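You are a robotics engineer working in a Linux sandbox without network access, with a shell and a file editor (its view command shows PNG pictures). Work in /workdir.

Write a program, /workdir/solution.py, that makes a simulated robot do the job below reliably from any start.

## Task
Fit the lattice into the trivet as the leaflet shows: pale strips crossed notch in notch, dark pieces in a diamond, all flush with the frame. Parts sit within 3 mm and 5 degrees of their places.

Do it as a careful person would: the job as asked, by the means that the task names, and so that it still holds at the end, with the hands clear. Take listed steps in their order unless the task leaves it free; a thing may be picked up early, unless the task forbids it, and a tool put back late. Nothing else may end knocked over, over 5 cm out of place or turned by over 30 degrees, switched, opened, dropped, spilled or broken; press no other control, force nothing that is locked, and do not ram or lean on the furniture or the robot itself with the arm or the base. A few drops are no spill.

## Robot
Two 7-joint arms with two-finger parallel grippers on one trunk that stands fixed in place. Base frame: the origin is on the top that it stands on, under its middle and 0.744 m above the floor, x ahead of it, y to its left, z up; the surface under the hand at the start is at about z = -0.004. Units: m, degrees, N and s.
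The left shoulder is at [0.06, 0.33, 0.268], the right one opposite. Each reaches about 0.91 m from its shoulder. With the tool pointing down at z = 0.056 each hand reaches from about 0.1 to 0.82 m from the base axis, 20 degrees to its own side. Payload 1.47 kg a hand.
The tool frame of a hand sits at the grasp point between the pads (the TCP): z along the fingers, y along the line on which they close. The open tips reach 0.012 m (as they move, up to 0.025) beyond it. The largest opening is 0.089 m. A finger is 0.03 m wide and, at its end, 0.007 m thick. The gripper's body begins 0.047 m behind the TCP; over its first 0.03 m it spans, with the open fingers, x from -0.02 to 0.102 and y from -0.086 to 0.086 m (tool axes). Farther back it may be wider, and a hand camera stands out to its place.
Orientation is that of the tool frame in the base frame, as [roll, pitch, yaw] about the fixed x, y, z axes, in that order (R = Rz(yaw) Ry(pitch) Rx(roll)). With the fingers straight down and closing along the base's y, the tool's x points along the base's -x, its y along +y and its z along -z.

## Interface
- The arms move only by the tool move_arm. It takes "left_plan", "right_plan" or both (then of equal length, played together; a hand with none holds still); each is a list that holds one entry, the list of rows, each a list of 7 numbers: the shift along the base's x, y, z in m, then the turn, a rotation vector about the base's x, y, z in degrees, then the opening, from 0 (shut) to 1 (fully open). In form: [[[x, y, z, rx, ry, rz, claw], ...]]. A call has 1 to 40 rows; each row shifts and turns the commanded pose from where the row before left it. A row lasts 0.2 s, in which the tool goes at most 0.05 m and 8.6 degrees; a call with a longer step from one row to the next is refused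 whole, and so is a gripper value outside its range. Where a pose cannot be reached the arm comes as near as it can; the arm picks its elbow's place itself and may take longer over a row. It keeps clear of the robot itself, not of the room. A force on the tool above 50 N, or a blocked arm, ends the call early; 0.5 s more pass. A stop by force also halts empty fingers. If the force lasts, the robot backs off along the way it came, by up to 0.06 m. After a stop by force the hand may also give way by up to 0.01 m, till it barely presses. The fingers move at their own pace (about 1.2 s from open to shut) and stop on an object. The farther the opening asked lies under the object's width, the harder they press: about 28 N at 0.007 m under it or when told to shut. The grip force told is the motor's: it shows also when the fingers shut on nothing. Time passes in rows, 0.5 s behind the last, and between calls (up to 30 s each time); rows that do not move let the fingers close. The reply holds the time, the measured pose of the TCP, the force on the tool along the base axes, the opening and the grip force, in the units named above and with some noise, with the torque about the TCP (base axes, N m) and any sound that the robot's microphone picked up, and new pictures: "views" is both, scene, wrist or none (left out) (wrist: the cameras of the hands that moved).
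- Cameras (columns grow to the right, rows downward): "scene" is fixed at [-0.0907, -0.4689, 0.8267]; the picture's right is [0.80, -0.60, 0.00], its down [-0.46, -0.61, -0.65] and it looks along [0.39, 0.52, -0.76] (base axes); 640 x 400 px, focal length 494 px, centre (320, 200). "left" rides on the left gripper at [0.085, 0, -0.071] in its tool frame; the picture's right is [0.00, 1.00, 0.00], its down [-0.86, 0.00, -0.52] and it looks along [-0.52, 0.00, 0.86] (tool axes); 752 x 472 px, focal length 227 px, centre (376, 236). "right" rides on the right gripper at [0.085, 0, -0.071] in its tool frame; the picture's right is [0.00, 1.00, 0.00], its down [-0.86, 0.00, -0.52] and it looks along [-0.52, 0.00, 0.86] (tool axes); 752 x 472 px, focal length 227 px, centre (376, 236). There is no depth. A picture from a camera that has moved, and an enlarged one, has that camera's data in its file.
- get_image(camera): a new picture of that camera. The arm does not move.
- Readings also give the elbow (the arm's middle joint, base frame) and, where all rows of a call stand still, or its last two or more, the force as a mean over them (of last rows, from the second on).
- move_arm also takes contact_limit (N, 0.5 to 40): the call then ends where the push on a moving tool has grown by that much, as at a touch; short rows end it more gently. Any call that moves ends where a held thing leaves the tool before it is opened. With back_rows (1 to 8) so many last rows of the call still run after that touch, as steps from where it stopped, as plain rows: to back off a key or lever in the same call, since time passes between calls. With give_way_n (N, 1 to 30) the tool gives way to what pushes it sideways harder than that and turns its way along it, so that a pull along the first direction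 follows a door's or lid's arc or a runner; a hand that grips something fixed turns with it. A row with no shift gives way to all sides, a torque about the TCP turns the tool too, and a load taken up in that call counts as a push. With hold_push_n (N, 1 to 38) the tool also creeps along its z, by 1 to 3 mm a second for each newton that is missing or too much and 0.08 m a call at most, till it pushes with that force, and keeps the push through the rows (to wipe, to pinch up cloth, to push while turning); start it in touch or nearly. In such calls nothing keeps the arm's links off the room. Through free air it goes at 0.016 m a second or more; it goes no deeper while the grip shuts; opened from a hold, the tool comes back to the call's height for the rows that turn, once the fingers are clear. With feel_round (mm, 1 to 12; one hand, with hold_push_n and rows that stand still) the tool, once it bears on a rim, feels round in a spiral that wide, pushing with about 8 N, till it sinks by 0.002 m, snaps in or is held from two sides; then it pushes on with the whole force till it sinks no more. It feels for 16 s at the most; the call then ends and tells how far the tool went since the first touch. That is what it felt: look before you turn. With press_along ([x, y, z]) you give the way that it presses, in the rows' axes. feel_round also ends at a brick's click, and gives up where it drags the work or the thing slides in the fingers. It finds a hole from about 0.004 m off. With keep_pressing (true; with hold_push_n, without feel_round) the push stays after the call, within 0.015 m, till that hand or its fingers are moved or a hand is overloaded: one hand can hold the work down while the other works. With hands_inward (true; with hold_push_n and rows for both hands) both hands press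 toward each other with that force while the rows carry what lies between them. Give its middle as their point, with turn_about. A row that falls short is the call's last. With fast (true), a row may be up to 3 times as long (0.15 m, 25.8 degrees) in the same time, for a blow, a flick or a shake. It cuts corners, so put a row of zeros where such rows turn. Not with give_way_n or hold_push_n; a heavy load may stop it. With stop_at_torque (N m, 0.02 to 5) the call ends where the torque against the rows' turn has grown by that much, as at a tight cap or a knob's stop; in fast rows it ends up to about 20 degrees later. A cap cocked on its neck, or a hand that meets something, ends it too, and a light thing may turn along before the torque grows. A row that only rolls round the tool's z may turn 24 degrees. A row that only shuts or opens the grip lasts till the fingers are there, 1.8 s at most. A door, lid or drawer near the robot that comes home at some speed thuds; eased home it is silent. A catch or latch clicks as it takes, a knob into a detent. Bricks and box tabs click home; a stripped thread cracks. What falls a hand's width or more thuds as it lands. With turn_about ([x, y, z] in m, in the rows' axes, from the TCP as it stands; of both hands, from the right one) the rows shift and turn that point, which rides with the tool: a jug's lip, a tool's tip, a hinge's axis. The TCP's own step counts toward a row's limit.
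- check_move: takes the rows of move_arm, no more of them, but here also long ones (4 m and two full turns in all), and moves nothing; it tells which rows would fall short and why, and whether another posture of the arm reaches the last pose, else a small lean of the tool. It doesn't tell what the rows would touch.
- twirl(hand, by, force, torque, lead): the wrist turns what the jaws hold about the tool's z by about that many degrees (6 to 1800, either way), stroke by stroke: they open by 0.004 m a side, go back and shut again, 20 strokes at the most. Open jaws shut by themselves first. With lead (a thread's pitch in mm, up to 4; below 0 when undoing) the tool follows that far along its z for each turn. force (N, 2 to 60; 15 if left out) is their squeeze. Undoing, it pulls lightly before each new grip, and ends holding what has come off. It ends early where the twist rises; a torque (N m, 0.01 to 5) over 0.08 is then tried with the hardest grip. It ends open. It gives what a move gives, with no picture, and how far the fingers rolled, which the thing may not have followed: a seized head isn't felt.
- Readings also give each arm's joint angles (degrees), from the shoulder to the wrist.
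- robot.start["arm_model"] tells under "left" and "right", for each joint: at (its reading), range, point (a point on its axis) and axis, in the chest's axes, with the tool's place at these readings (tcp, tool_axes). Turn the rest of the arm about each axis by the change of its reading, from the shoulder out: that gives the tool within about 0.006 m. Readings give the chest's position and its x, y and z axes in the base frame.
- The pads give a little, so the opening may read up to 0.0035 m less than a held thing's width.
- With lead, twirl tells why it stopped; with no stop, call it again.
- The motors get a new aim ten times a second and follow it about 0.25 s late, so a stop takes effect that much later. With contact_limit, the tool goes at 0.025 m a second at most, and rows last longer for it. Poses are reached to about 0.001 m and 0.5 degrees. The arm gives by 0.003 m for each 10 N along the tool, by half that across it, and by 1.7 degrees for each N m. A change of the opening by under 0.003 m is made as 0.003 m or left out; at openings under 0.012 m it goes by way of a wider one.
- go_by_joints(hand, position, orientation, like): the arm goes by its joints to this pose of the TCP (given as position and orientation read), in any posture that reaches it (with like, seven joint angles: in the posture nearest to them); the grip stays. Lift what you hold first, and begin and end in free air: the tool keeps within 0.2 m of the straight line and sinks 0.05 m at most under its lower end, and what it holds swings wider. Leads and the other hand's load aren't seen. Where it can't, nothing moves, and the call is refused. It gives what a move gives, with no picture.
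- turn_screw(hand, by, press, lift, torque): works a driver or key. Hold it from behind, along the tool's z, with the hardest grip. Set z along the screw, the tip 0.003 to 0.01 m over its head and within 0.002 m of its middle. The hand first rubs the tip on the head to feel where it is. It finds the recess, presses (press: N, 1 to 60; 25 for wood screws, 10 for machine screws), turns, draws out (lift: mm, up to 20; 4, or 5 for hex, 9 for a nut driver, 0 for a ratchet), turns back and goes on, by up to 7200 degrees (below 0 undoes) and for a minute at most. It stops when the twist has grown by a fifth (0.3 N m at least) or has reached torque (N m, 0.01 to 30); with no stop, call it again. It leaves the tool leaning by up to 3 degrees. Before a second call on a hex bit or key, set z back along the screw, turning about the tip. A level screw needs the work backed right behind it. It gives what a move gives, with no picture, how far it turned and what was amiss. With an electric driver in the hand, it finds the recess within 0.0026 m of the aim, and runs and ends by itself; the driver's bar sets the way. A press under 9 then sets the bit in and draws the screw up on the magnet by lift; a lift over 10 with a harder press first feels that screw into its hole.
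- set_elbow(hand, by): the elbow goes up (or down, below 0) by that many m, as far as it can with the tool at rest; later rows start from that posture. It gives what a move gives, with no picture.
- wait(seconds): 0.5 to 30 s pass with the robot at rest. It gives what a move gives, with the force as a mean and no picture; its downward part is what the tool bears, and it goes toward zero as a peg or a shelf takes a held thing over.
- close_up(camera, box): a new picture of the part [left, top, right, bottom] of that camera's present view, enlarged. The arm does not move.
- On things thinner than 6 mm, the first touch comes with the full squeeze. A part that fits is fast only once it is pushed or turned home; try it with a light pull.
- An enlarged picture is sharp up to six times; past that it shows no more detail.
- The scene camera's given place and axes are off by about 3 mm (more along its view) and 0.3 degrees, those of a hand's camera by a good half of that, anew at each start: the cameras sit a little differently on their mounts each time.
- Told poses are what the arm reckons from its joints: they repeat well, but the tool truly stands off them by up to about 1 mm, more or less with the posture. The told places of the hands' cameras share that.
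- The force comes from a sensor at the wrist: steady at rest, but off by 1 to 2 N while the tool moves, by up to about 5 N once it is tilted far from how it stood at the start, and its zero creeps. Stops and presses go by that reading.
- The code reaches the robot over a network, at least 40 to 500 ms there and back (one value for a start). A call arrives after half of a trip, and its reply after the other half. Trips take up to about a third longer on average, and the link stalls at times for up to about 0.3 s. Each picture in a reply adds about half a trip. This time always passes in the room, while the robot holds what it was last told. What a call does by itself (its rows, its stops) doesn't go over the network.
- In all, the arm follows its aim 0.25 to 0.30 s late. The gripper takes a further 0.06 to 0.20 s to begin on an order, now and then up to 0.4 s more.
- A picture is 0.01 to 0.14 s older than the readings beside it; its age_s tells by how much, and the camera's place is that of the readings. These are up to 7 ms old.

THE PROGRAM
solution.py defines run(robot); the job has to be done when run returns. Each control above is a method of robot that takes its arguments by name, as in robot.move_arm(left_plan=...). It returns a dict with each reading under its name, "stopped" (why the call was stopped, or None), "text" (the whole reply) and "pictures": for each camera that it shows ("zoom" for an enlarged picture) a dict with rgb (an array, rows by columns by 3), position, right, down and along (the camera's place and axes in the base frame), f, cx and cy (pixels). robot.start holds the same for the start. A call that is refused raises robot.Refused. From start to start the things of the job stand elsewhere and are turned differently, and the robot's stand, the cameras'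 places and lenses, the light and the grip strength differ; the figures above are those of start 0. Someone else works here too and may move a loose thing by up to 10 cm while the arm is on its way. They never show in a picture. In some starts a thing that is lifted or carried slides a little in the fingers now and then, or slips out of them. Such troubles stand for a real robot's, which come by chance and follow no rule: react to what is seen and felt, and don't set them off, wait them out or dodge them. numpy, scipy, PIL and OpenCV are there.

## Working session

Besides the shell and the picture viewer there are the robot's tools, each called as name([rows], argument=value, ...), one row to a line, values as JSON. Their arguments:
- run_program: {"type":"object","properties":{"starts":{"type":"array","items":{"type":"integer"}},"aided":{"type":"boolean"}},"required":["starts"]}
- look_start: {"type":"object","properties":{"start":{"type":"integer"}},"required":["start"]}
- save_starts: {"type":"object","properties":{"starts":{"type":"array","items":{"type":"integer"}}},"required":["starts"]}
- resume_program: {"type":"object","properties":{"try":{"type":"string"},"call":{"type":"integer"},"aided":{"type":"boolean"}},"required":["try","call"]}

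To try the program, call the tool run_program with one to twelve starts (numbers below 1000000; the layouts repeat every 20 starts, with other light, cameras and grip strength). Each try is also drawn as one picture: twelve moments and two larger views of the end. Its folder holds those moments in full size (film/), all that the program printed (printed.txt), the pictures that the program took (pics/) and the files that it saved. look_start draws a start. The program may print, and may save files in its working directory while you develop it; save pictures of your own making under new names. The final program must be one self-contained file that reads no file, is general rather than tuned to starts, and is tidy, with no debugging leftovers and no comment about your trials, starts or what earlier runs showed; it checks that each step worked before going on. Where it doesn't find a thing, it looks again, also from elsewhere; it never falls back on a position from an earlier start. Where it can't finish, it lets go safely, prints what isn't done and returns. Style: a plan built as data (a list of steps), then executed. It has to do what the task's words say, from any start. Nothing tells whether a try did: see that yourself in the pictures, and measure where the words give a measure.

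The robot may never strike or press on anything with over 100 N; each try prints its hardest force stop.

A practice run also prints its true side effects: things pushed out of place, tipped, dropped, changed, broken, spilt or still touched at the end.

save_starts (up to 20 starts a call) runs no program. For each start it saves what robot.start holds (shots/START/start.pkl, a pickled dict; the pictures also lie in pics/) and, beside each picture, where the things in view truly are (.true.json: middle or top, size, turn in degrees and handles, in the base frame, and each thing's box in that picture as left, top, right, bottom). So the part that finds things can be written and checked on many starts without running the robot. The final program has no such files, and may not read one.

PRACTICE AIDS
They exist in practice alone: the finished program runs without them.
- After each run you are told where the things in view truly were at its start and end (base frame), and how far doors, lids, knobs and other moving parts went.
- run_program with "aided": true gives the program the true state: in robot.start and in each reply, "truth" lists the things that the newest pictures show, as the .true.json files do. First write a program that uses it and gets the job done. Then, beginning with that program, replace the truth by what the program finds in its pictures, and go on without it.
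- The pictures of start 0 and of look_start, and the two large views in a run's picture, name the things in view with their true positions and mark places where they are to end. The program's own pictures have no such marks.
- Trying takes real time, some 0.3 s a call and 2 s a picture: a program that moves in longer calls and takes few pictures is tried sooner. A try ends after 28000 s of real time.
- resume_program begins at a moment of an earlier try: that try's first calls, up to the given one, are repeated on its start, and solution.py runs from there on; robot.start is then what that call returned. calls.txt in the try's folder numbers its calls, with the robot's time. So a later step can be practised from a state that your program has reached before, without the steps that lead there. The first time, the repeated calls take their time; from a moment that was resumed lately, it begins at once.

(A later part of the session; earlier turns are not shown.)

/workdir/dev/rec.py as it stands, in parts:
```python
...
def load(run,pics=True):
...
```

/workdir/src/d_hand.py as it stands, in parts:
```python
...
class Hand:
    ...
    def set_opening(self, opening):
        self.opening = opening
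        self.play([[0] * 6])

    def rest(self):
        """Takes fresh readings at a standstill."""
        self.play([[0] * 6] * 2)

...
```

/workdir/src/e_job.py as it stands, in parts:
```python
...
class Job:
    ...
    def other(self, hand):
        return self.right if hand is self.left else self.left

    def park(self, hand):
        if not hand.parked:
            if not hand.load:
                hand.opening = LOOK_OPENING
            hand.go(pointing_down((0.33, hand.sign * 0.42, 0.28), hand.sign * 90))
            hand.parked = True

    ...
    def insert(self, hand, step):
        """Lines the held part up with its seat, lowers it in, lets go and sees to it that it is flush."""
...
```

```bash
cd /workdir && sed -n 420,460p src/e_job.py && cat src/c_vision.py src/c_world.py src/zdev.py && cat dev/build.py dev/sum.py
```

```text
        self.insert(hand, step)
        self.done.append(step)

    def fit(self, step):
        for _ in range(5):
            try:
                return self.attempt(step)
            except Failed as trouble:
                print('TROUBLE', trouble)
                self.withdraw()
                self.look_again(14 - len(self.done))
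        raise Failed("gave up")


def run(robot):
    job = Job(robot)
    for hand in (job.right, job.left):
        job.park(job.other(hand))
        job.calibrate(hand)
        job.survey(hand)
    for step in make_plan():
        print('=====', step.name)
        try:
            job.fit(step)
        except Failed as trouble:
            print("not done:", step.name, trouble)
            break
    job.park(job.right)
    job.park(job.left)

# ---------------------------------------------------------------- pictures

BRIGHTER = np.array([0.5, 0.7, 0.0])
WARMER = np.array([0.9, 0.0, -1.15])


def warmth(colours):
    return (colours[..., 0] - colours[..., 2]) / (colours[..., 0] + colours[..., 2] + 10)


def camera_axes(picture):
    told = np.column_stack([picture[name] for name in ("right", "down", "along")])
    return Rotation.from_matrix(told).as_matrix()


class View:
    """A picture of a hand's camera, with the pose that the tool had."""

    def __init__(self, picture, hand):
        axes = camera_axes(picture) @ CAMERA_AXES.T
        self.tool = pose(axes, picture["position"] - axes @ hand.told_camera)
        self.hand = hand
        self.focal = picture["f"]
        self.centre = np.array([picture["cx"], picture["cy"]])
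        self.rgb = cv2.GaussianBlur(picture["rgb"].astype(np.float32), (0, 0), 0.8) * hand.gains
        self.free = np.ones(self.rgb.shape[:2], np.uint8)
        for lump in gripper_lumps(hand.width):
            local = carry(np.linalg.inv(hand.mount), lump)
            corners = self.pixels(local).clip(-2e4, 2e4).astype(np.int32)
            cv2.fillConvexPoly(self.free, cv2.convexHull(corners), 0)

    @property
    def camera(self):
        return self.tool @ self.hand.mount

    def pixels(self, local):
        return local[..., :2] / np.maximum(local[..., 2:], 0.005) * self.focal + self.centre

    def project(self, points):
        return self.pixels(carry(np.linalg.inv(self.camera), points))

    def colours(self, pixels):
        where = (pixels - 0.5).astype(np.float32)
        return cv2.remap(self.rgb, where, None, cv2.INTER_LINEAR, borderMode=cv2.BORDER_REPLICATE)

    def shows(self, pixels):
        """Which pixels lie in the picture and beside the gripper."""
        size = np.array(self.free.shape[::-1])
        index = pixels.clip(0, size - 1).astype(int)
        inside = ((pixels > 2) & (pixels < size - 2)).all(-1)
        return inside & (self.free[index[..., 1], index[..., 0]] > 0)


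@dataclass
class Fit:
    """Fitted parameters, with the model's edge points in view and which of them matched."""
    step: np.ndarray
    points: np.ndarray
    matched: np.ndarray

    @property
    def support(self):
        return self.matched.sum() / max(len(self.matched), 25)

    def support_at_ends(self, half_length):
        """The support at the worse of a bar's ends; an end out of sight counts as fair."""
        ends = [self.matched[side * self.points[:, 0] > half_length - 4 * MM] for side in (-1, 1)]
        return min((end.sum() + 2.4) / (len(end) + 4) for end in ends)


def visible_edges(view, shape, placed, contrast, hidden):
    """A shape's edge points in a view, with their pixels, outward normals there and depths."""
    eye = np.linalg.inv(placed)[:3, 3]
    points, along, outward = shape.edges(eye, contrast is not None)
    local = carry(placed, points)
    pixels = view.pixels(local)
    tangent = view.pixels(carry(placed, points + along * 1e-4)) - pixels
    normal = tangent[:, ::-1] * [1, -1] / (np.linalg.norm(tangent, axis=1, keepdims=True) + 1e-12)
    away = view.pixels(carry(placed, points + outward * 1e-4)) - pixels
    normal *= np.where((normal * away).sum(1, keepdims=True) < 0, -1, 1)
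    keep = view.shows(pixels)
    if hidden is not None:
        keep[keep] = ~hidden(carry(view.camera, local[keep]), view.camera[:3, 3])
    return points[keep], pixels[keep], normal[keep], local[keep, 2]


def match_edges(view, shape, placed, reach, contrast, hidden):
    """Looks across each model edge for an edge in the picture.

    Returns the model points, the normals of the planes of sight through the edges that
    were found, and which points found one. With a contrast, only a change of colour
    in that sense counts.
    """
    points, pixels, normal, depth = visible_edges(view, shape, placed, contrast, hidden)
    if len(points) == 0:
        return points, points, np.zeros(0, bool)
    span = np.maximum(reach * view.focal / depth, 2.0)[:, None]
    limit = math.ceil(span.max()) + 1
    steps = np.arange(-limit, limit + 0.1, 0.5)
    profiles = view.colours(pixels[:, None] + normal[:, None] * steps[:, None])
    change = (profiles[:, :-4] - profiles[:, 4:]) / (profiles.mean((1, 2), keepdims=True) + 40)
    strength = np.linalg.norm(change, axis=2) if contrast is None else change @ contrast
    left, middle, right = strength[:, :-2], strength[:, 1:-1], strength[:, 2:]
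    steps = steps[3:-3]
    peaks = (middle >= left) & (middle > right) & (middle > 0.035) & (np.abs(steps) <= span)
    merit = np.where(peaks, np.sqrt(np.abs(middle)) * np.exp(-(steps / span) ** 2), 0)
    pick = np.arange(len(points)), merit.argmax(1)
    bend = np.minimum(left[pick] - 2 * middle[pick] + right[pick], -1e-6)
    offset = steps[pick[1]] + (0.25 * (left[pick] - right[pick]) / bend).clip(-0.25, 0.25)
    found = pixels + normal * offset[:, None] - view.centre
    planes = np.column_stack([normal, -(normal * found).sum(1) / view.focal])
    return points, planes / np.linalg.norm(planes, axis=1, keepdims=True), merit[pick] > 0


def align(views, shape, place, spread, reaches, contrast=None, hidden=None, start=None):
    """Fits parameters so that the shape's edges fall on those of the views.

    place(step, view) is the shape's pose in that view's camera. The parameters are
    expected within their spread of zero, and edges are sought within each reach (mm) in turn.
    """
    spread = np.maximum(spread, 1e-4)
    step = np.zeros(len(spread)) if start is None else np.array(start, float)
    for reach in reaches:
        matches = [match_edges(view, shape, place(step, view), reach * MM, contrast, hidden) for view in views]

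        def misses(trial):
            return np.concatenate([(carry(place(trial, view), points[found]) * planes[found]).sum(1)
                                   for view, (points, planes, found) in zip(views, matches)]) / MM

        noise = max(reach / 3, 0.2)
        slopes = np.column_stack([(misses(step + 0.01 * e) - misses(step)) / 0.01 for e in np.eye(len(step))])
        for _ in range(4):
            miss = misses(step)
            weighted = slopes.T / (noise ** 2 + miss ** 2) / 2
            step = step - np.linalg.solve(weighted @ slopes + np.diag(spread ** -2),
                                          weighted @ miss + step / spread ** 2)
    matched = np.concatenate([found for _, _, found in matches])
    matched[matched] = np.abs(misses(step)) < 0.6 * reaches[-1]
    return Fit(step, np.vstack([points for points, _, _ in matches]), matched)


def locate(views, shape, guess, spread, reaches, contrast=None, hidden=None, slack=0.0):
    """Refines a shape's pose in the base frame; each camera may be off sideways by the slack (mm)."""
    offsets = {view: 6 + 2 * index for index, view in enumerate(views)} if slack else {}

    def place(step, view):
        offset = step[offsets[view]:][:2] if slack else (0, 0)
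        return between(view.camera, shift(offset[0] * MM, offset[1] * MM) @ guess @ nudge(step))

    fit = align(views, shape, place, [*spread, *[slack] * 2 * len(offsets)], reaches, contrast, hidden)
    return guess @ nudge(fit.step), fit


class Grid:
    """Square cells on a level plane, onto which views are laid."""

    def __init__(self, origin, half, cell):
        self.origin, self.cell = origin, cell
        self.xs, self.ys = (np.arange(-size, size, cell) for size in half)

    def points(self, z=0.0):
        xs, ys = np.meshgrid(self.xs, self.ys, indexing="ij")
        return carry(self.origin, np.stack([xs, ys, np.full_like(xs, z)], -1))

    def pose_at(self, index, yaw, z=0.0):
        return self.origin @ shift(self.xs[index[0]], self.ys[index[1]], z) @ spin(z=yaw)

    def ruler(self, radius, yaw):
        """Distances along and across a direction for a square patch of cells."""
        count = math.ceil(radius / self.cell)
        xs, ys = np.mgrid[-count:count + 1, -count:count + 1] * self.cell
        cos, sin = math.cos(math.radians(yaw)), math.sin(math.radians(yaw))
        return np.abs(xs * cos + ys * sin), np.abs(ys * cos - xs * sin)


def correlate(image, weights):
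    return cv2.filter2D(image.astype(np.float32), -1, weights.astype(np.float32), borderType=cv2.BORDER_CONSTANT)


def spot_frame(view):
    """A first guess of the frame: a wooden square with blue all round it."""
    grid = Grid(shift(0.38, 0, FRAME_HEIGHT * MM), (0.33, 0.45), 0.003)
    pixels = view.project(grid.points())
    wood = ((warmth(view.colours(pixels)) - 0.05) / 0.15).clip(0, 1)
    wood = np.where(view.shows(pixels), wood, 0.5)
    best = (-np.inf, None)
    for yaw in range(-45, 45, 3):
        ring = np.maximum(*grid.ruler(0.21, yaw)) / (FRAME_OUTER * MM)
        inside, around = (ring > 0.7) & (ring < 1), (ring > 1) & (ring < 1.3)
        score = correlate(wood, inside / inside.sum() - around / around.sum())
        index = np.unravel_index(score.argmax(), score.shape)
        best = max(best, (score[index], grid.pose_at(index, yaw)), key=lambda entry: entry[0])
    return best[1]


# ---------------------------------------------------------------- the kit and its loose parts

PALE = 1.25
BOARD_TINT = np.array([0.92, 1.0, 1.05], np.float32)


@dataclass(eq=False)
class Part:
    """A strip or a piece; its pose is in the frame's axes, or in the tool's while it is held."""
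    kind: str
    place: np.ndarray
    support: float = 1.0

    @property
    def upright(self):
        return abs(self.place[2, 2]) > 0.8


class Kit:
    """The models of the kit's parts at the size that was measured."""

    def __init__(self, unit):
        self.unit = unit
        self.rim = Rim(unit)
        self.walls = frame_points(unit)
        self.solid = {"strip": strip_solid(unit), "piece": piece_solid(unit)}
        self.half_length = {"strip": STRIP_LENGTH / 2 * unit, "piece": PIECE_LENGTH / 2 * unit}
        self.half_height = HEIGHT / 2 * unit
        self.half_thick = THICK / 2 * unit
        self.board = -FRAME_HEIGHT * unit

    def before_board(self, points, eye):
        """Which points (in the frame's axes) are seen against the bare board."""
        flat = points.reshape(-1, 3)
        rays = flat - eye

        def landing(z):
            return np.abs(eye + rays * ((z - eye[2]) / rays[:, 2:]))[:, :2] / self.unit

        clear = (landing(self.board) < np.array(BOARD_HALF) - 2).all(1)
        for z in np.linspace(self.board, 0, 4):
            clear &= landing(z).max(1) > FRAME_OUTER + 1.5
        return clear.reshape(points.shape[:-1])

    def spine(self, part):
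        half = self.half_length[part.kind] - self.half_thick
        return carry(part.place, np.outer(np.linspace(-half, half, round(half / MM)), [1, 0, 0]))

    def overlaps(self, part, others):
        """Whether a part claims the same room as one of the others."""
        for other in others:
            inside = np.abs(carry(np.linalg.inv(other.place), self.spine(part)))
            room = np.array([self.half_length[other.kind], self.half_thick, self.half_height]) + 3 * MM
            if (inside < room).all(1).mean() > 0.3:
                return True
        return False


def off_board(kit, frame):
    """A test for points of the base frame that an eye does not see against the bare board."""
    to_frame = np.linalg.inv(frame)
    return lambda points, eye: ~kit.before_board(carry(to_frame, points), carry(to_frame, eye))


def board_colour(kit, frame, views):
    points = Grid(np.eye(4), np.array(BOARD_HALF) * kit.unit, 0.012).points(kit.board)
    colours = []
    for view in views:
        pixels = view.project(carry(frame, points))
        usable = view.shows(pixels) & kit.before_board(points, between(frame, view.camera)[:3, 3])
        colours.append(view.colours(pixels)[usable])
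    colours = np.vstack(colours)
    return np.median(colours[warmth(colours) <= np.median(warmth(colours))], axis=0)


def wood_on_board(kit, frame, views, grid, height):
    """Per cell, whether all views that could see the board through it see wood instead."""
    points = grid.points(kit.board + height)
    wood = np.full(points.shape[:2], np.nan)
    for view in views:
        pixels = view.project(carry(frame, points))
        usable = view.shows(pixels) & kit.before_board(points, between(frame, view.camera)[:3, 3])
        if usable.sum() > 500:
            warm = warmth(view.colours(pixels))
            share = ((warm - np.percentile(warm[usable], 35) - 0.07) / 0.12).clip(0, 1)
            wood = np.fmin(wood, np.where(usable, share, np.nan))
    return wood


def bar_peaks(grid, wood, half_length, half_width):
    """Scores, cells and directions at which a bar of that size stands out, best first."""
    known, wood = np.isfinite(wood), np.nan_to_num(wood)
    best, best_yaw = np.zeros(wood.shape), np.zeros(wood.shape)
    for yaw in np.arange(0, 180, 0.15 / half_length):
        along, across = grid.ruler(half_length + 0.015, yaw)
        core = (along < half_length - 2 * MM) & (across < half_width - MM)
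        sides = (along < half_length) & (np.abs(across - half_width - 4.5 * MM) < 2 * MM)
        ends = (np.abs(along - half_length - 5 * MM) < 3 * MM) & (across < half_width)
        filled = correlate(wood, core / core.sum()) / correlate(known, core / core.sum()).clip(0.6)
        score = filled - correlate(wood, 0.55 * sides / sides.sum() + 0.25 * ends / ends.sum())
        best_yaw[score > best] = yaw
        best = np.maximum(best, score)
    peaks = map(tuple, np.argwhere((best > 0.45) & (best >= cv2.dilate(best, np.ones((7, 7))))))
    return sorted(((best[index], index, best_yaw[index]) for index in peaks), reverse=True)


def outline_fit(kit, frame, views, part, reaches, slack=0.0):
    """The part after fitting its outline against the board."""
    spread = [3, 3, 0.2, 0.1, 0.5, 4] if part.upright else [3, 1, 3, 1, 4, 2]
    found, fit = locate(views, kit.solid[part.kind], frame @ part.place, spread, reaches,
                        WARMER, off_board(kit, frame), slack)
    support = min(fit.support, fit.support_at_ends(kit.half_length[part.kind]) + 0.15)
    return Part(part.kind, between(frame, found), support)


def best_views(views, points, count=3):
    """The views that show most of the points, from nearest by."""
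    def merit(view):
        return view.shows(view.project(points)).mean() / np.linalg.norm(points.mean(0) - view.camera[:3, 3])

    return sorted(views, key=merit, reverse=True)[:count]


def paleness(kit, frame, views, part):
    """How bright the part's top is against the board."""
    top = kit.spine(part) + UP * (kit.half_height if part.upright else kit.half_thick)
    ratios = []
    for view in views:
        pixels = view.project(carry(frame, top))
        ratios += list(view.colours(pixels[None])[0, view.shows(pixels), 1] / board_colour(kit, frame, [view])[1])
    return np.median(ratios) if ratios else np.nan


def with_notches_right(kit, frame, views, strip):
    """The strip's pose, turned over if its notches are on the other edge."""
    def gaps(side):
        points = box((-PITCH, 0, PITCH), (0,), (side * (HEIGHT / 2 - 1.5),))[:, None] + box((0, -9, 9), (0,), (0,))
        changes = []
        for view in views:
            pixels = view.project(carry(frame @ strip.place, points * kit.unit))
            colours = view.colours(pixels)
            change = np.linalg.norm(colours[:, 1:] - colours[:, :1], axis=2).min(1) / colours[:, 1:].mean((1, 2))
            changes += list(change[view.shows(pixels).all(1)])
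        return np.median(changes) if changes else 0.0

    if strip.upright:
        top = np.sign(strip.place[2, 2])
        right = (gaps(top) > 0.15) == (top > 0)
    else:
        right = gaps(1) > gaps(-1)
    return strip if right else Part("strip", strip.place @ spin(x=180), strip.support)


def parts_on_board(kit, frame, views, middle, half):
    """The strips and pieces that the views show on the board, within a rectangle."""
    grid = Grid(shift(*middle), half, 1.5 * MM)
    stances = [(kit.half_thick, kit.half_height, np.eye(4)), (kit.half_height, kit.half_thick, spin(x=90))]
    woods = [wood_on_board(kit, frame, views, grid, 1.6 * half_height) for _, half_height, _ in stances]
    parts = []
    for kind in ("strip", "piece"):
        candidates = []
        for wood, (half_width, half_height, stance) in zip(woods, stances):
            for score, index, yaw in bar_peaks(grid, wood, kit.half_length[kind], half_width)[:30]:
                part = Part(kind, grid.pose_at(index, yaw, kit.board + half_height + MM) @ stance)
                sure = parts + [other for _, other in candidates if other.support > 0.85]
                near = best_views(views, carry(frame, kit.spine(part)))
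                if kit.overlaps(part, sure) or (paleness(kit, frame, near, part) > PALE) != (kind == "strip"):
                    continue
                if kind == "strip":
                    part = with_notches_right(kit, frame, near, outline_fit(kit, frame, near, part, (5, 4, 3), 0.7))
                part = outline_fit(kit, frame, near, part, (5, 4, 3, 2, 2), 0.7)
                candidates.append((part.support + score / 2, part))
        for _, part in sorted(candidates, key=lambda candidate: -candidate[0]):
            on_board = (np.abs(part.place[:2, 3]) < np.array(BOARD_HALF) * kit.unit - 4 * MM).all()
            if part.support > 0.65 and on_board and not kit.overlaps(part, parts):
                parts.append(part)
    return parts


def held_pose(kit, view, kind, held):
    """The pose of a held part in the tool's axes, from its outline against the board."""
    hand, pinch = view.hand, shift(z=TIP - 0.004)

    def moved(step):
        return pinch @ nudge(step) @ between(pinch, held)

    fit = align([view], kit.solid[kind], lambda step, _: between(hand.mount, moved(step)),
                [2, 0.4, 2, 0, 0.1, 0.3], (3, 2, 1.5, 1, 0.7), WARMER, off_board(kit, hand.frame))
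    print('held', fit.step.round(2), round(fit.support, 2), round(fit.support_at_ends(kit.half_length[kind]), 2), len(fit.matched))
    return moved(fit.step)

import pickle as _pickle, builtins as _b, time as _time, traceback as _tb
class _Recorder:
    def __init__(self, robot):
        self._robot, self.start, self.Refused, self.log = robot, robot.start, robot.Refused, []
    def __getattr__(self, name):
        def call(**kw):
            try:
                reply = getattr(self._robot, name)(**kw)
            except self.Refused as e:
                self.log.append((name, kw, ('refused', str(e)))); print('REFUSED', name, e); raise
            self.log.append((name, kw, reply))
            if reply.get('stopped') and 'as much as was asked' not in reply['stopped']: print('STOPPED', reply['stopped'])
            return reply
        return call
def debug_truth(hand, held):
    things = hand.robot.log[-1][2].get('truth')
    if things:
        W = hand.measured @ held
        o = min(things, key=lambda o: np.linalg.norm(W[:3, 3] - o['centre']))
        print('  truth-held', (hand.measured[:3, :3].T @ (o['centre'] - W[:3, 3]) * 1e3).round(1), 'tilt', o['tilt'], round((o['foot_top_z'][1] - o['foot_top_z'][0]) * 1e3), 'mine', round(math.degrees(math.acos(abs(W[2, 2]))), 1))
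_run = run
def run(robot):
    rec = _Recorder(robot); out = open('out.txt', 'w'); cases = []
    globals()['print'] = lambda *a, **k: _b.print(f'[{len(rec.log)}]', *a, file=out, flush=True)
    init = View.__init__
    def new_init(self, picture, hand):
        init(self, picture, hand); self.index = len(rec.log) - 1; self.width = hand.width
    View.__init__ = new_init
    def plain(a):
        if isinstance(a, View): return ('view', a.index, a.width, a.hand.side)
        if isinstance(a, Hand): return ('hand', a.side)
        if isinstance(a, Job): return ('job', [plain(p) for p in a.parts], [s.name for s in a.done])
        if isinstance(a, Kit): return ('kit',)
        if isinstance(a, Part): return ('part', a.kind, a.place.copy(), a.support)
        if isinstance(a, Step): return ('step', a.name)
        if isinstance(a, list): return [plain(x) for x in a]
        return a if isinstance(a, (np.ndarray, str, float, int, tuple, type(None))) else None
    jobs = []
    job_init = Job.__init__
    def new_job(self, robot): job_init(self, robot); jobs.append(self)
    Job.__init__ = new_job
    def wrap(owner, name):
        old = getattr(owner, name, None) if owner else globals().get(name)
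        if old is None: return
        def new(*a):
            j = jobs[0]
            cases.append((name, len(rec.log), [plain(x) for x in a], j.kit.unit, {h.side: (h.frame, h.mount, h.told_camera, h.gains) for h in (j.left, j.right)}))
            return old(*a)
        setattr(owner, name, new) if owner else globals().__setitem__(name, new)
    for name in ('held_pose', 'parts_on_board', 'frame_pose', 'closer_fit', 'parts_astray', 'part_astray', 'seen_in_seat'): wrap(None, name)
    for name in ('measure_held', 'measure_frame'): wrap(Job, name)
    try:
        _run(rec)
    except BaseException:
        print(_tb.format_exc()); raise
    finally:
        for _, _, reply in rec.log:
            for picture in (reply.get('pictures') or {}).values() if isinstance(reply, dict) else ():
                picture['rgb'] = cv2.imencode('.png', picture['rgb'])[1]
        _pickle.dump((rec.start, rec.log), open('rec.pkl', 'wb')); _pickle.dump(cases, open('cases.pkl', 'wb')); out.close()
import glob,sys
dev='final' not in sys.argv
fs=[f for f in sorted(glob.glob('/workdir/src/*.py')) if not f.endswith('zdev.py')]
s=''.join(open(f).read() for f in fs)
open('/workdir/dev/sol.py','w').write(s)
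extra=''.join(open(a).read() for a in sys.argv[1:] if a.endswith('.py'))
open('/workdir/solution.py','w').write(s+extra+(open('/workdir/src/zdev.py').read() if dev else ''))
"""one line per try + troubles"""
import sys,re,glob
for pat in sys.argv[1:]:
  for d in sorted(glob.glob(f'/workdir/runs/{pat}*'),key=lambda d:int(d.split('start')[-1])):
    try: L=open(d+'/out.txt').read().splitlines()
    except FileNotFoundError: print(d,'no out'); continue
    steps=[l for l in L if '=====' in l]
    rounds=[l for l in L if '] round' in l]; pr=[l for l in L if 'pressed' in l]
    print('##',d.split('/')[-1],'steps',len(steps),'rounds',len(rounds),'presses',len(pr),'last',L[-1][:70] if L else '')
    cur=''
    for l in L:
        if '=====' in l: cur=l.split('===== ')[1]
        if re.search('TROUBLE|REFUSED|Error|not done|NOTE|pick touched',l) or ('STOPPED' in l and 'it sank' not in l) or ('] round' in l and 'sank' not in l): print('   ',cur,'|',l[:170])
```

```bash
cd /workdir && python3 dev/sum.py 021; ls runs | tail -15; ls runs/021_start28* ; cat dev/brief.py dev/calls.py dev/rec.py dev/cases.py
```

```text
## 021_start22 steps 1 rounds 0 presses 0 last 
    lower strip 1 | AttributeError: 'Hand' object has no attribute 'let_go'
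## 021_start26 steps 1 rounds 0 presses 0 last 
    lower strip 1 | [54] TROUBLE the part is no longer where it was
    lower strip 1 | [80] NOTE missing part
    lower strip 1 | AttributeError: 'Hand' object has no attribute 'let_go'
## 021_start27 steps 1 rounds 0 presses 0 last 
    lower strip 1 | AttributeError: 'Hand' object has no attribute 'let_go'
## 021_start28 steps 0 rounds 0 presses 0 last 
## 021_start29 steps 1 rounds 0 presses 0 last 
    lower strip 1 | AttributeError: 'Hand' object has no attribute 'let_go'
## 021_start30 steps 1 rounds 0 presses 0 last 
    lower strip 1 | AttributeError: 'Hand' object has no attribute 'let_go'
## 021_start31 steps 1 rounds 0 presses 0 last 
    lower strip 1 | AttributeError: 'Hand' object has no attribute 'let_go'
## 021_start33 steps 1 rounds 0 presses 0 last 
    lower strip 1 | AttributeError: 'Hand' object has no attribute 'let_go'
## 021_start34 steps 1 rounds 0 presses 0 last 
    lower strip 1 | AttributeError: 'Hand' object has no attribute 'let_go'
## 021_start35 steps 1 rounds 0 presses 0 last 
    lower strip 1 | [71] NOTE blocked
    lower strip 1 | AttributeError: 'Hand' object has no attribute 'let_go'
017_start36
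018_start1
018_start32
019_start1
020_start1
021_start22
021_start26
021_start27
021_start28
021_start29
021_start30
021_start31
021_start33
021_start34
021_start35
calls.txt
cases.pkl
film
film.png
out.txt
pics
printed.txt
rec.pkl
solution.py
import sys,re,glob
for pat in sys.argv[1:]:
  for d in sorted(glob.glob(f'/workdir/runs/{pat}*')):
    s=open(d+'/out.txt').read().replace('np.float64','')
    s=re.sub(r'\[ +','[',s); s=re.sub(r'  +',' ',s); s=re.sub(r' \]',']',s)
    print('#####',d.split('/')[-1]); print(s)
import pickle,sys,numpy as np
run=sys.argv[1]; s,log=pickle.load(open(f'/workdir/runs/{run}/rec.pkl','rb'))
for i in range(int(sys.argv[2]),min(int(sys.argv[3]),len(log))+1):
    n,k,r=log[i-1]
    if n!='move_arm' or not isinstance(r,dict): print(i,n); continue
    for h in ('left','right'):
        if h+'_plan' in k:
            p=np.array(k[h+'_plan'][0]); t=p.sum(0)
            print(i,h[0],len(p),'d',(t[:3]*1e3).round(1).tolist(),t[3:6].round(1).tolist(),'cl',k.get('contact_limit'),'t',r['t'],r[h+'_position'],r[h+'_orientation'],'w',r[h+'_grip_width'],r[h+'_contact_force'],'j7',r[h+'_joint angles'][6],(r['stopped'] or '')[:70], r.get('sound',''))
import pickle,cv2
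def load(run,pics=True):
    start,log=pickle.load(open(f'/workdir/runs/{run}/rec.pkl','rb'))
    if pics:
        for n,k,r in log:
            if isinstance(r,dict):
                for p in (r.get('pictures') or {}).values():
                    if p['rgb'].ndim<3: p['rgb']=cv2.imdecode(p['rgb'],1)
    return start,log
"""rebuilds the recorded arguments of vision calls: for call, args in cases(run, name)"""
import pickle,sys,types,glob,numpy as np,cv2
sys.path.insert(0,'/workdir/dev')
import sol
from rec import load
from replay import draw
from mont import mont
from truth import truth
def cases(run,name):
    start,log=load(run); kits={}
    steps={s.name:s for s in sol.make_plan()}
    for n,call,args,unit,hands in pickle.load(open(f'/workdir/runs/{run}/cases.pkl','rb')):
        if n!=name: continue
        if unit not in kits: kits[unit]=sol.Kit(unit)
        H={s:types.SimpleNamespace(side=s,sign=1 if s=='left' else -1,frame=f,mount=m,told_camera=t,width=0,gains=g[0] if g else np.ones(3,np.float32)) for s,(f,m,t,*g) in hands.items()}
        def real(a):
            if isinstance(a,list): return [real(x) for x in a]
            if not isinstance(a,tuple) or not a or not isinstance(a[0],str): return a
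            if a[0]=='view':
                H[a[3]].width=a[2]; v=sol.View(log[a[1]][2]['pictures']['zoom'],H[a[3]]); v.raw=log[a[1]][2]['pictures']['zoom']['rgb']; return v
            if a[0]=='hand': return H[a[1]]
            if a[0]=='kit': return kits[unit]
            if a[0]=='part': return sol.Part(*a[1:])
            if a[0]=='step': return steps[a[1]]
            if a[0]=='job':
                j=sol.Job.__new__(sol.Job); j.kit=kits[unit]; j.parts=real(a[1]); j.done=[steps[x] for x in a[2]]; j.left,j.right=H['left'],H['right']; return j
        yield call,[real(a) for a in args]
```

```bash
cd /workdir && python3 dev/brief.py 021_start26 021_start28 021_start35 | grep -v '^ *File\|^ *\^\|Traceback' | cut -c1-400; python3 dev/calls.py 021_start28 1 6; python3 - <<'E'
import sys; sys.path.insert(0,'dev')
from rec import load
s,log=load('021_start28',False)
for n,k,r in log:
    print(n, r['text'][:900] if n=='move_arm' and log.index((n,k,r))>=3 else '')
E
```

```text
##### 021_start26
[5] find [1.71 -2.03 6.37 -0. 0. 0.87 -0.56] 1.0
[11] cal [-0.06 0.61 0.7 0. -0. -0.4 -0.06 0.92 0.8 -0.11 -0.2 0.39] 0.98
[13] rise [0.84 1. 1.04] 0.0010321323437323844 0.000993791543392324 [0.38448428 0.00442172 0.0321] -5.524890406337912
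[26] survey p(121,-138,-13|1|1.00) p(-31,-382,-13|1|1.00) p(93,-261,-13|1|1.00) p(-38,-337,-13|1|1.00) p(-68,-156,-13|1|1.00) p(14,-160,-13|1|1.00) p(10,-215,-13|1|0.98) p(-41,-301,-13|1|0.97)
[31] find [1.19 -0.1 8.31 0. 0. 0.87 -0.99] 0.97
[37] cal [0.23 -1.37 -0.69 0. 0. -0.19 0.22 -0.19 -0.76 0.05 0.06 0.21] 0.91
[39] rise [0.9 1. 1.] 0.00047792817390924364 0.0009922649317133706 [0.38427864 0.00438502 0.0321] -5.326334023522301
[52] survey s(-1,264,-12|-1|0.95) s(0,200,-12|1|0.94) s(-1,232,-12|1|0.97) s(-1,330,-12|-1|0.90) s(0,167,-12|1|0.85)
[52] ===== lower strip 1
[54] sight [0.2 1.2 0.1 0. -0.7 0.] 0.66 cost 0.1
[54] TROUBLE the part is no longer where it was
[67] survey s(-1,264,-12|-1|0.97) s(0,232,-12|1|0.98) s(0,200,-12|1|0.94) s(-1,330,-12|-1|0.91) s(0,168,-12|1|0.86)
[80] survey p(121,-138,-13|1|1.00) p(-31,-382,-13|1|1.00) p(-37,-338,-13|1|1.00) p(93,-261,-13|1|1.00) p(15,-160,-13|1|1.00) p(-68,-156,-13|1|0.99) p(11,-215,-13|1|0.98) p(-40,-301,-13|1|0.96)
[80] NOTE missing part
[83] sight [0.2 1. 0.1 0. -0.6 0.] 0.77 cost 0.1
[86] grip 0.0056 [-0.3 -0.2 0.1]
[88] held [0.17 0.17 -0.03 0. 0.03 0.11] 0.97 0.6 92
[93] level -0.5
[96] frame [-0.06 0.07 0.1 0.08 -0.03 0.] 0.92
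[100] lowered True [-0.3 -0.5 1.6] 0.1
 _run(rec)
 ~~~~^^^^^
 job.fit(step)
 ~~~~~~~^^^^^^
 return self.attempt(step)
 ~~~~~~~~~~~~^^^^^^
 self.insert(hand, step)
 ~~~~~~~~~~~^^^^^^^^^^^^
 hand.let_go(NARROW_OPENING)
AttributeError: 'Hand' object has no attribute 'let_go'


##### 021_start28
 _run(rec)
 ~~~~^^^^^
 job.calibrate(hand)
 ~~~~~~~~~~~~~^^^^^^
 guess, unit, views = self.find_frame(hand)
 ~~~~~~~~~~~~~~~^^^^^^
 hand.go(pointing_down(carry(guess @ nudge(fit.step), (0, 0, 0.17)), 0))
 ~~~~~~~^^^^^^^^^^^^^^^^^^^^^^^^^^^^^^^^^^^^^^^^^^^^^^^^^^^^^^^^^^^^^^^^
 raise Failed(f"the {self.side} hand did not get where it should")
<run_path>.Failed: the right hand did not get where it should


##### 021_start35
[5] find [-1.38 -0.57 10.59 0. 0. -0.06 -1.78] 1.0
[11] cal [-0.1 -1.29 -0.68 -0. 0. -0. 0.22 0.12 -0.67 0.12 0.03 0.01] 0.97
[13] rise [1. 1. 0.98] -0.0007112908374888316 0.0009843278636673441 [0.37562225 0.01906479 0.0332] 2.9391430898433994
[26] survey p(17,-177,-13|1|1.00) p(15,-284,-13|1|1.00) p(-48,-338,-13|1|1.00) p(99,-149,-13|1|1.00) p(132,-297,-13|1|0.99) p(-43,-298,-13|1|0.96) p(-43,-219,-13|1|0.95) p(133,-217,-13|1|0.75)
[31] find [-2.84 1.45 13.41 -0. 0. -0.3 -1.95] 0.99
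[37] cal [1.65 -0.94 -1.06 -0. -0. -0.35 0.45 -1.05 0.23 0.09 -0.05 0.34] 0.93
[39] rise [0.97 1. 0.99] -0.0022549975451718954 0.0009848571147509733 [0.37577298 0.01843221 0.0341] 2.3481176122304768
[52] survey s(-2,262,-12|-1|0.98) s(-2,327,-12|-1|0.96) s(-1,198,-12|1|0.96) s(-2,230,-12|1|0.98) s(-1,132,-12|1|0.97) s(-2,295,-12|-1|0.94)
[52] ===== lower strip 1
[54] sight [0.2 -0.9 0.1 -0. 0.6 0.1] 0.95 cost 0.1
[57] grip 0.0056 [0. 0.6 0.7]
[59] held [0.04 0.09 -1.63 -0. 0.01 0.23] 0.88 0.6 90
[64] level 1.6
[67] frame [0.08 0.33 0.04 -0.03 -0.02 0.01] 0.91
[71] lowered False [-0.4 0.9 1.2] 2.3
[71] NOTE blocked
[74] level 2.2
[77] frame [0.12 0.14 -0.2 -0.02 -0.04 -0.07] 0.91
[81] lowered True [-0.8 0.5 3.9] 0.4
 _run(rec)
 ~~~~^^^^^
 job.fit(step)
 ~~~~~~~^^^^^^
 return self.attempt(step)
 ~~~~~~~~~~~~^^^^^^
 self.insert(hand, step)
 ~~~~~~~~~~~^^^^^^^^^^^^
 hand.let_go(NARROW_OPENING)
AttributeError: 'Hand' object has no attribute 'let_go'


1 l 14 d [-57.2, 360.9, -42.0] [0.0, 0.0, 90.1] cl None t 3.5 [0.3291, 0.4203, 0.2805] [180.0, 0.0, -90.0] w 0.0136 [0.2, 0.0, 0.3] j7 -98.2  
2 r 14 d [-93.0, 392.7, 6.9] [0.0, 0.1, 0.1] cl None t 8.3 [0.3297, 0.0, 0.2804] [-179.9, 0.2, 179.9] w 0.0887 [-0.1, -0.2, 0.1] j7 170.4  
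3 close_up
4 r 3 d [49.3, -33.4, -86.1] [0.0, 0.0, 0.0] cl None t 10.0 [0.3593, -0.0198, 0.2286] [179.9, 0.1, 180.0] w 0.0887 [0.0, -0.2, 0.1] j7 169.2  
5 r 2 d [19.9, -13.6, -34.6] [-0.1, 0.1, -0.0] cl None t 11.1 [0.3592, -0.0198, 0.2288] [-180.0, 0.1, 179.9] w 0.0887 [-0.2, -0.2, 0.2] j7 169.2  
move_arm 
move_arm 
close_up 
move_arm t: 10.0
left_position: [0.3292, 0.4201, 0.2803]
left_orientation: [180.0, 0.0, -90.0]
left_contact_force: [0.1, 0.0, 0.3]
left_wrist_torque: [0.01, 0.01, 0.0]
left_grip_width: 0.0136
left_gripper_force: 0.0
left_joint angles: [1.2, -40.5, -14.9, 141.8, -9.8, 77.9, -98.2]
left_elbow: [-0.0909, 0.3469, 0.524]
right_position: [0.3593, -0.0198, 0.2286]
right_orientation: [179.9, 0.1, 180.0]
right_contact_force: [0.0, -0.2, 0.1]
right_wrist_torque: [0.04, 0.0, 0.0]
right_grip_width: 0.0887
right_gripper_force: 0.0
right_joint angles: [-92.1, -115.8, 32.6, 116.6, 96.0, 150.7, 169.2]
right_elbow: [0.099, -0.0481, 0.1799]
right hand out of reach, approached as far as the arm can: row 2 (row 2: the arm would meet the robot's body; short by 0.007 m and 0.0 degrees)
right joints allow a turn about the tool's z of: [0.0, -340.0]
chest position: [0.0, 0.0, 0.2679]
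chest axes: [[1.0, 0.0, 0.0], [0.0, 
move_arm t: 11.1
left_position: [0.3292, 0.4202, 0.2802]
left_orientation: [180.0, 0.0, -90.0]
left_contact_force: [0.2, 0.0, 0.1]
left_wrist_torque: [0.0, 0.02, 0.0]
left_grip_width: 0.0136
left_gripper_force: 0.1
left_joint angles: [1.2, -40.5, -14.9, 141.7, -9.8, 77.9, -98.2]
left_elbow: [-0.0909, 0.3469, 0.524]
right_position: [0.3592, -0.0198, 0.2288]
right_orientation: [-180.0, 0.1, 179.9]
right_contact_force: [-0.2, -0.2, 0.2]
right_wrist_torque: [0.03, -0.02, 0.0]
right_grip_width: 0.0887
right_gripper_force: 0.1
right_joint angles: [-92.1, -115.8, 32.6, 116.6, 96.0, 150.7, 169.2]
right_elbow: [0.099, -0.0481, 0.1799]
right hand out of reach, approached as far as the arm can: row 1 (row 1: the arm would meet the robot's body; short by 0.021 m and 0.0 degrees)
right joints allow a turn about the tool's z of: [0.0, -340.0]
chest position: [0.0, 0.0, 0.2679]
chest axes: [[1.0, 0.0, 0.0], [0.
```

```bash
cd /workdir && python3 - <<'E'
import sys,pickle,glob; sys.path.insert(0,'dev')
from rec import load
for d in sorted(glob.glob('runs/021*')):
    s,log=load(d.split('/')[1],False)
    print(d[-2:], s['right_position'], s['right_joint angles'], s['left_position'], s['left_joint angles'])
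for d in sorted(glob.glob('shots/*'),key=lambda d:int(d.split('/')[1])):
    s=pickle.load(open(d+'/start.pkl','rb'))
    print(d[6:], s['right_position'], s['right_joint angles'][6], s['left_position'], s['left_joint angles'][6])
print(s['arm_model']['right'])
E
```

```text
22 [0.4366, -0.2795, 0.2981] [83.7, -43.5, -55.4, 122.3, -34.6, 86.6, -140.5] [0.377, 0.1051, 0.3465] [50.5, -17.9, -12.6, 115.2, -3.9, 82.2, -141.1]
26 [0.3564, -0.162, 0.3518] [61.3, -29.6, -23.5, 121.5, -11.4, 86.0, -138.7] [0.3802, 0.0931, 0.3501] [46.1, -15.6, -8.1, 112.9, -2.2, 82.6, -141.5]
27 [0.3999, -0.3272, 0.2804] [74.7, -53.8, -51.1, 130.8, -38.9, 89.8, -141.4] [0.458, 0.065, 0.2275] [23.2, 1.8, 10.5, 115.0, -0.3, 63.2, -146.1]
28 [0.423, -0.3927, 0.2731] [-58.5, -29.2, 40.5, 129.8, 19.3, 74.0, 152.7] [0.3872, 0.0591, 0.322] [35.2, -10.7, 4.0, 112.9, 0.8, 77.8, -141.1]
29 [0.4529, -0.3308, 0.2621] [80.7, -45.6, -61.6, 124.8, -39.3, 83.0, -145.9] [0.3729, 0.1191, 0.3367] [43.4, -19.9, -7.8, 118.9, -2.7, 80.8, -143.5]
30 [0.4565, -0.2508, 0.2436] [90.1, -38.8, -64.5, 125.8, -35.7, 76.2, -138.8] [0.364, 0.1445, 0.3441] [44.6, -24.1, -10.3, 120.9, -4.2, 82.9, -144.3]
31 [0.3884, -0.2521, 0.2996] [62.7, -37.0, -37.3, 130.3, -21.7, 81.3, -145.1] [0.4947, 0.1032, 0.271] [14.5, 2.6, 13.3, 106.8, -0.7, 70.6, -151.9]
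33 [0.3464, -0.1826, 0.3483] [60.9, -33.9, -23.9, 124.7, -13.1, 87.0, -138.6] [0.3847, 0.0723, 0.3147] [43.3, -12.6, -4.3, 115.9, -1.0, 76.7, -140.7]
34 [0.3642, -0.144, 0.3478] [58.9, -25.8, -21.2, 120.1, -9.1, 84.0, -139.4] [0.432, 0.1659, 0.3028] [49.8, -15.5, -22.9, 119.3, -6.1, 75.1, -150.8]
35 [0.4253, -0.1824, 0.2707] [66.2, -21.0, -38.6, 126.0, -13.6, 71.3, -146.0] [0.3628, 0.147, 0.321] [57.9, -26.5, -21.2, 125.1, -9.5, 80.0, -139.6]
0 [0.3825, -0.2606, 0.3071] -145.2 [0.4291, 0.1732, 0.2589] -143.5
1 [0.402, -0.2296, 0.3065] -145.5 [0.3786, 0.0986, 0.3411] -140.9
2 [0.3775, -0.268, 0.3043] -145.2 [0.3879, 0.0552, 0.3272] -140.7
3 [0.3471, -0.1818, 0.3377] -138.4 [0.4149, 0.2054, 0.2873] -142.8
4 [0.4378, -0.1501, 0.2986] -146.8 [0.4464, 0.209, 0.2883] -147.1
5 [0.3719, -0.1214, 0.3458] -139.8 [0.3961, 0.2394, 0.3123] -142.6
6 [0.4417, -0.2409, 0.3009] -138.0 [0.3732, 0.1186, 0.3048] -143.5
7 [0.4374, -0.4681, 0.3003] 146.1 [0.3884, 0.047, 0.3191] -140.2
8 [0.2769, -0.6668, 0.3036] 115.7 [0.5334, 0.067, 0.2691] -146.9
9 [0.3721, -0.2753, 0.3185] -145.3 [0.3704, 0.1272, 0.3223] -143.8
10 [0.435, -0.1573, 0.2609] -146.7 [0.3486, 0.1783, 0.3437] -142.9
11 [0.3504, -0.1741, 0.3402] -138.4 [0.4471, 0.1214, 0.2845] -150.2
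12 [0.4472, -0.2913, 0.2616] -147.0 [0.3849, 0.0712, 0.2941] -141.7
13 [0.3803, -0.2643, 0.3368] -145.5 [0.3775, 0.1063, 0.3574] -139.6
14 [0.3734, -0.1188, 0.2972] -140.1 [0.4071, 0.2187, 0.254] -141.4
15 [0.3971, -0.2382, 0.2695] -145.0 [0.4411, 0.1398, 0.259] -150.6
16 [0.4577, -0.2475, 0.2571] -138.6 [0.3644, 0.1441, 0.3499] -144.4
17 [0.3569, -0.1613, 0.3399] -138.4 [0.4168, 0.2001, 0.2888] -142.9
18 [0.3462, -0.1832, 0.3525] -138.6 [0.4272, 0.1775, 0.2539] -143.3
19 [0.4325, -0.4916, 0.2692] 144.2 [0.5277, -0.004, 0.2418] -139.3
20 [0.3534, -0.1688, 0.3447] -138.5 [0.437, 0.1527, 0.2488] -151.2
24 [0.4412, -0.1381, 0.2916] -147.1 [0.3428, 0.1888, 0.3508] -135.9
32 [0.3595, -0.2909, 0.3436] -145.8 [0.3834, 0.0817, 0.3547] -141.2
36 [0.5329, -0.3632, 0.2699] -149.0 [0.5063, 0.1061, 0.2576] -152.4
44 [0.3644, -0.1434, 0.3186] -139.1 [0.4109, 0.2118, 0.3104] -142.8
1004 [0.4399, -0.144, 0.2954] -147.0 [0.4563, 0.2298, 0.264] -148.4
{'at': [64.91, -13.37, -35.01, 117.2, -7.93, 74.04, -146.97], 'range': [[-175.0, 175.0], [-116.0, 118.0], [-175.0, 175.0], [-3.0, 181.0], [-175.0, 175.0], [-95.0, 178.0], [-175.0, 175.0]], 'point': [[0.06, -0.33, 0.0], [0.06, -0.33, 0.0], [0.0313, -0.3914, 0.2851], [0.0763, -0.3663, 0.295], [0.3764, -0.1852, 0.2742], [0.3764, -0.1852, 0.2742], [0.4402, -0.144, 0.1771]], 'axis': [[0.0, 0.0, 1.0], [-0.9057, 0.424, 0.0], [-0.0981, -0.2095, 0.9729], [-0.5052, 0.8528, 0.1327], [0.8074, 0.5213, -0.2763], [-0.5424, 0.8401, 0.0001], [-0.0012, -0.0006, -1.0]], 'slides': [False, False, False, False, False, False, False], 'tcp': [0.44, -0.1441, 0.0273], 'tool_axes': [[-1.0, 0.0033, 0.0012], [0.0033, 1.0, -0.0006], [-0.0012, -0.0006, -1.0]]}
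```

View /workdir/runs/021_start26/film.png

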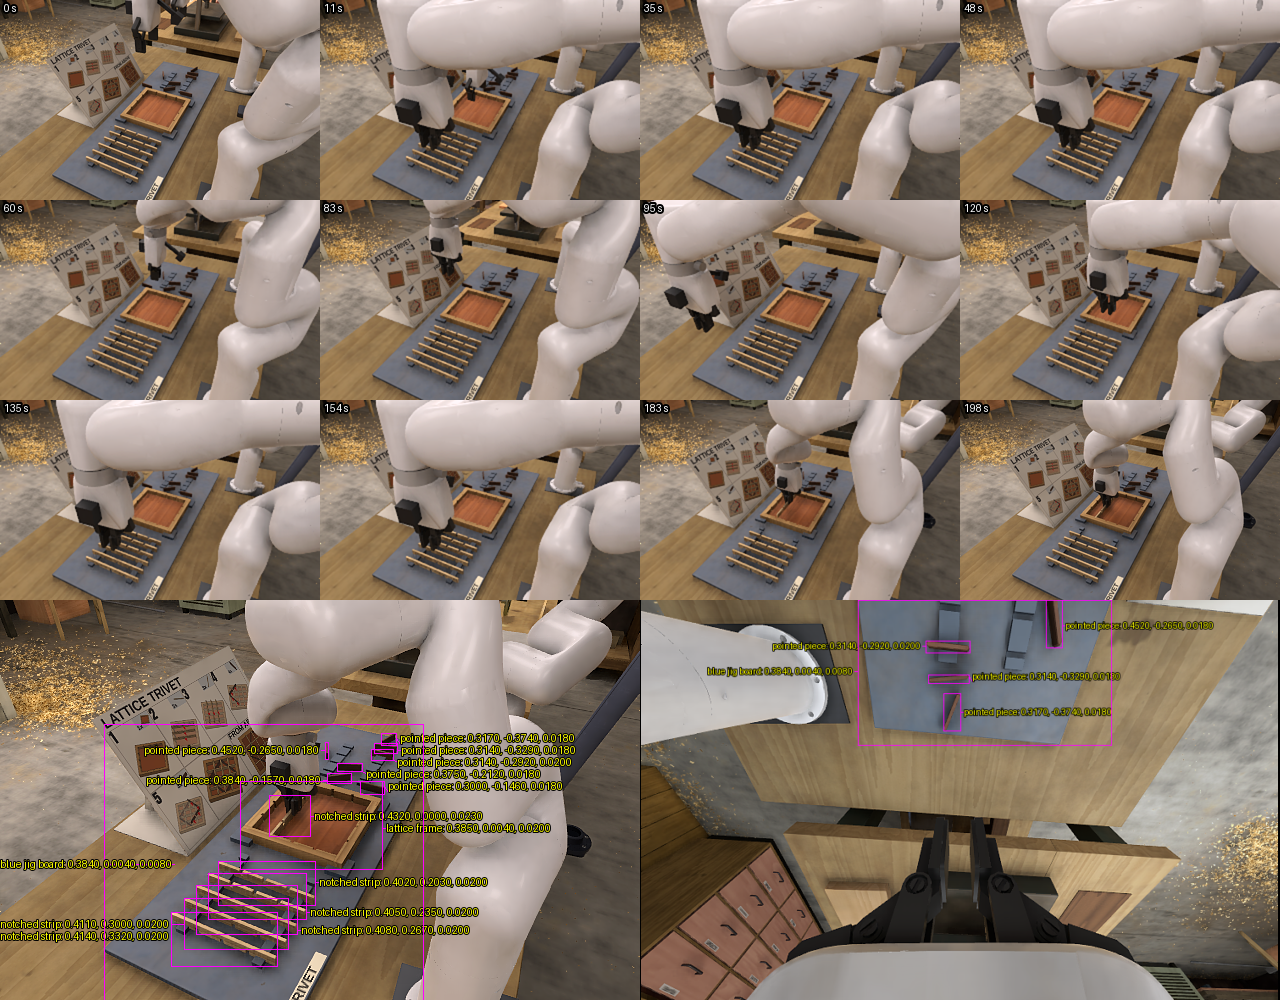

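```bash
cd /workdir && python3 - <<'E'
import re
p='src/d_hand.py'; s=open(p).read()
s=s.replace('''    def rest(self):''','''    def let_go(self, opening):
        self.load = None
        self.set_opening(opening)

    def rest(self):''')
open(p,'w').write(s)
p='src/e_job.py'; s=open(p).read()
s=s.replace('''    for hand in (job.right, job.left):
        job.park(job.other(hand))
        job.calibrate''','''    job.park(job.left)
    job.park(job.right)
    for hand in (job.right, job.left):
        job.park(job.other(hand))
        job.calibrate''')
open(p,'w').write(s)
E
cat > dev/lint.py <<'E'
"""undefined names / attributes and unused definitions in dev/sol.py"""
import ast,builtins,sys,collections,re
src=open(sys.argv[1] if len(sys.argv)>1 else '/workdir/dev/sol.py').read(); t=ast.parse(src)
import symtable
top=symtable.symtable(src,'s','exec'); g={s.get_name() for s in top.get_symbols() if s.is_assigned() or s.is_imported() or s.is_namespace()}
def walk(tb):
    for s in tb.get_symbols():
        if s.is_global() and s.is_referenced() and s.get_name() not in g and not hasattr(builtins,s.get_name()): print('undefined',s.get_name(),'in',tb.get_name())
    for c in tb.get_children(): walk(c)
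walk(top)
defs=set(); 
for n in ast.walk(t):
    if isinstance(n,ast.FunctionDef): defs.add(n.name)
    if isinstance(n,ast.Attribute) and isinstance(n.ctx,ast.Store): defs.add(n.attr)
    if isinstance(n,ast.AnnAssign): defs.add(n.target.id)
import numpy as np,cv2,math,itertools,functools,scipy.ndimage as ndi
from scipy.spatial.transform import Rotation
from scipy.spatial import cKDTree
known=set().union(*map(dir,(np,np.ndarray,np.linalg,np.add,cv2,math,itertools,functools,Rotation,list,dict,str,set,ndi,cKDTree)))|{'equations','neighbors','simplices','move_arm','close_up','start','Refused','check_move','go_by_joints','set_elbow','wait','get_image'}
for n in ast.walk(t):
    if isinstance(n,ast.Attribute) and n.attr not in defs|known: print('unknown attribute',n.attr,n.lineno)
for d in sorted(defs|g):
    if len(re.findall(r'\b'+d+r'\b',src))<2 and not d.startswith('__') and d!='run': print('unused',d)
for i,l in enumerate(src.splitlines(),1):
    if len(l)>120 and 'print(' not in l: print('long',i)
E
python3 dev/build.py && python3 dev/lint.py; cat dev/t_survey.py dev/replay.py dev/mont.py
```

```text
unused rest
import sys; sys.path.insert(0,'/workdir/dev')
from cases import *
import glob,os
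from multiprocessing import Pool
def f(run):
    out=run
    for k,(call,(kit,frame,views,mid,half)) in enumerate(cases(run,'parts_on_board')):
        if k>1: break
        c=sol.board_colour(kit,frame,views); g=sol.BOARD_TINT*c[1]/c
        for v in views: v.rgb=v.rgb*g
        ps=sol.parts_on_board(kit,frame,views,mid,half)
        out+=' | g%.2f,%.2f'%(g[0],g[2])
        for kind in ('strip','piece'):
            v=[sol.paleness(kit,frame,sol.best_views(views,sol.carry(frame,kit.spine(p))),p) for p in ps if p.kind==kind]
            if v: out+=' %d%s %.2f-%.2f sup %.2f'%(len(v),kind[0],min(v),max(v),min(p.support for p in ps if p.kind==kind))
    return out
runs=[os.path.basename(d) for pat in sys.argv[1:] for d in sorted(glob.glob('/workdir/runs/'+pat))]
for o in Pool(6).map(f,runs): print(o)
"""offline replay of a recorded run: replies are handed out in order"""
import pickle,sys,numpy as np,cv2
sys.path.insert(0,'/workdir/dev')
np.set_printoptions(precision=2,suppress=True,linewidth=170)
class End(BaseException): pass
class Fake:
    class Refused(Exception): pass
    def __init__(s,run,stop=None):
        s.start,s.log=pickle.load(open(f'/workdir/runs/{run}/rec.pkl','rb')); s.i=0; s.stop=stop
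    def __getattr__(s,name):
        def call(**kw):
            if s.i>=len(s.log) or s.i==s.stop: raise End()
            n,k,r=s.log[s.i]
            if n!=name: print('DIVERGED at',s.i,n,name); raise End()
            s.i+=1
            return r
        return call
def draw(view,items,sol):
    im=view.rgb.clip(0,255).astype(np.uint8).copy()
    for shape,T,col,*c in items:
        _,px,_,_=sol.visible_edges(view,shape,sol.between(view.camera,T),c[0] if c else None,None)
        for u in px: cv2.circle(im,tuple(((u-0.5)*16).astype(int)),14,col,-1,cv2.LINE_AA,4)
    return im
import sys
from PIL import Image
def mont(fs,out,cols=2,scale=1.0):
    ims=[Image.open(f).convert('RGB') if isinstance(f,str) else Image.fromarray(f) for f in fs]
    w=int(max(i.width for i in ims)*scale); h=int(max(i.height for i in ims)*scale)
    W=Image.new('RGB',(w*cols,h*((len(ims)+cols-1)//cols)))
    for k,i in enumerate(ims): W.paste(i.resize((int(i.width*scale),int(i.height*scale)),Image.LANCZOS),((k%cols)*w,(k//cols)*h))
    W.save(out)
if __name__=='__main__': mont(sys.argv[4:],sys.argv[1],int(sys.argv[2]),float(sys.argv[3]))
```

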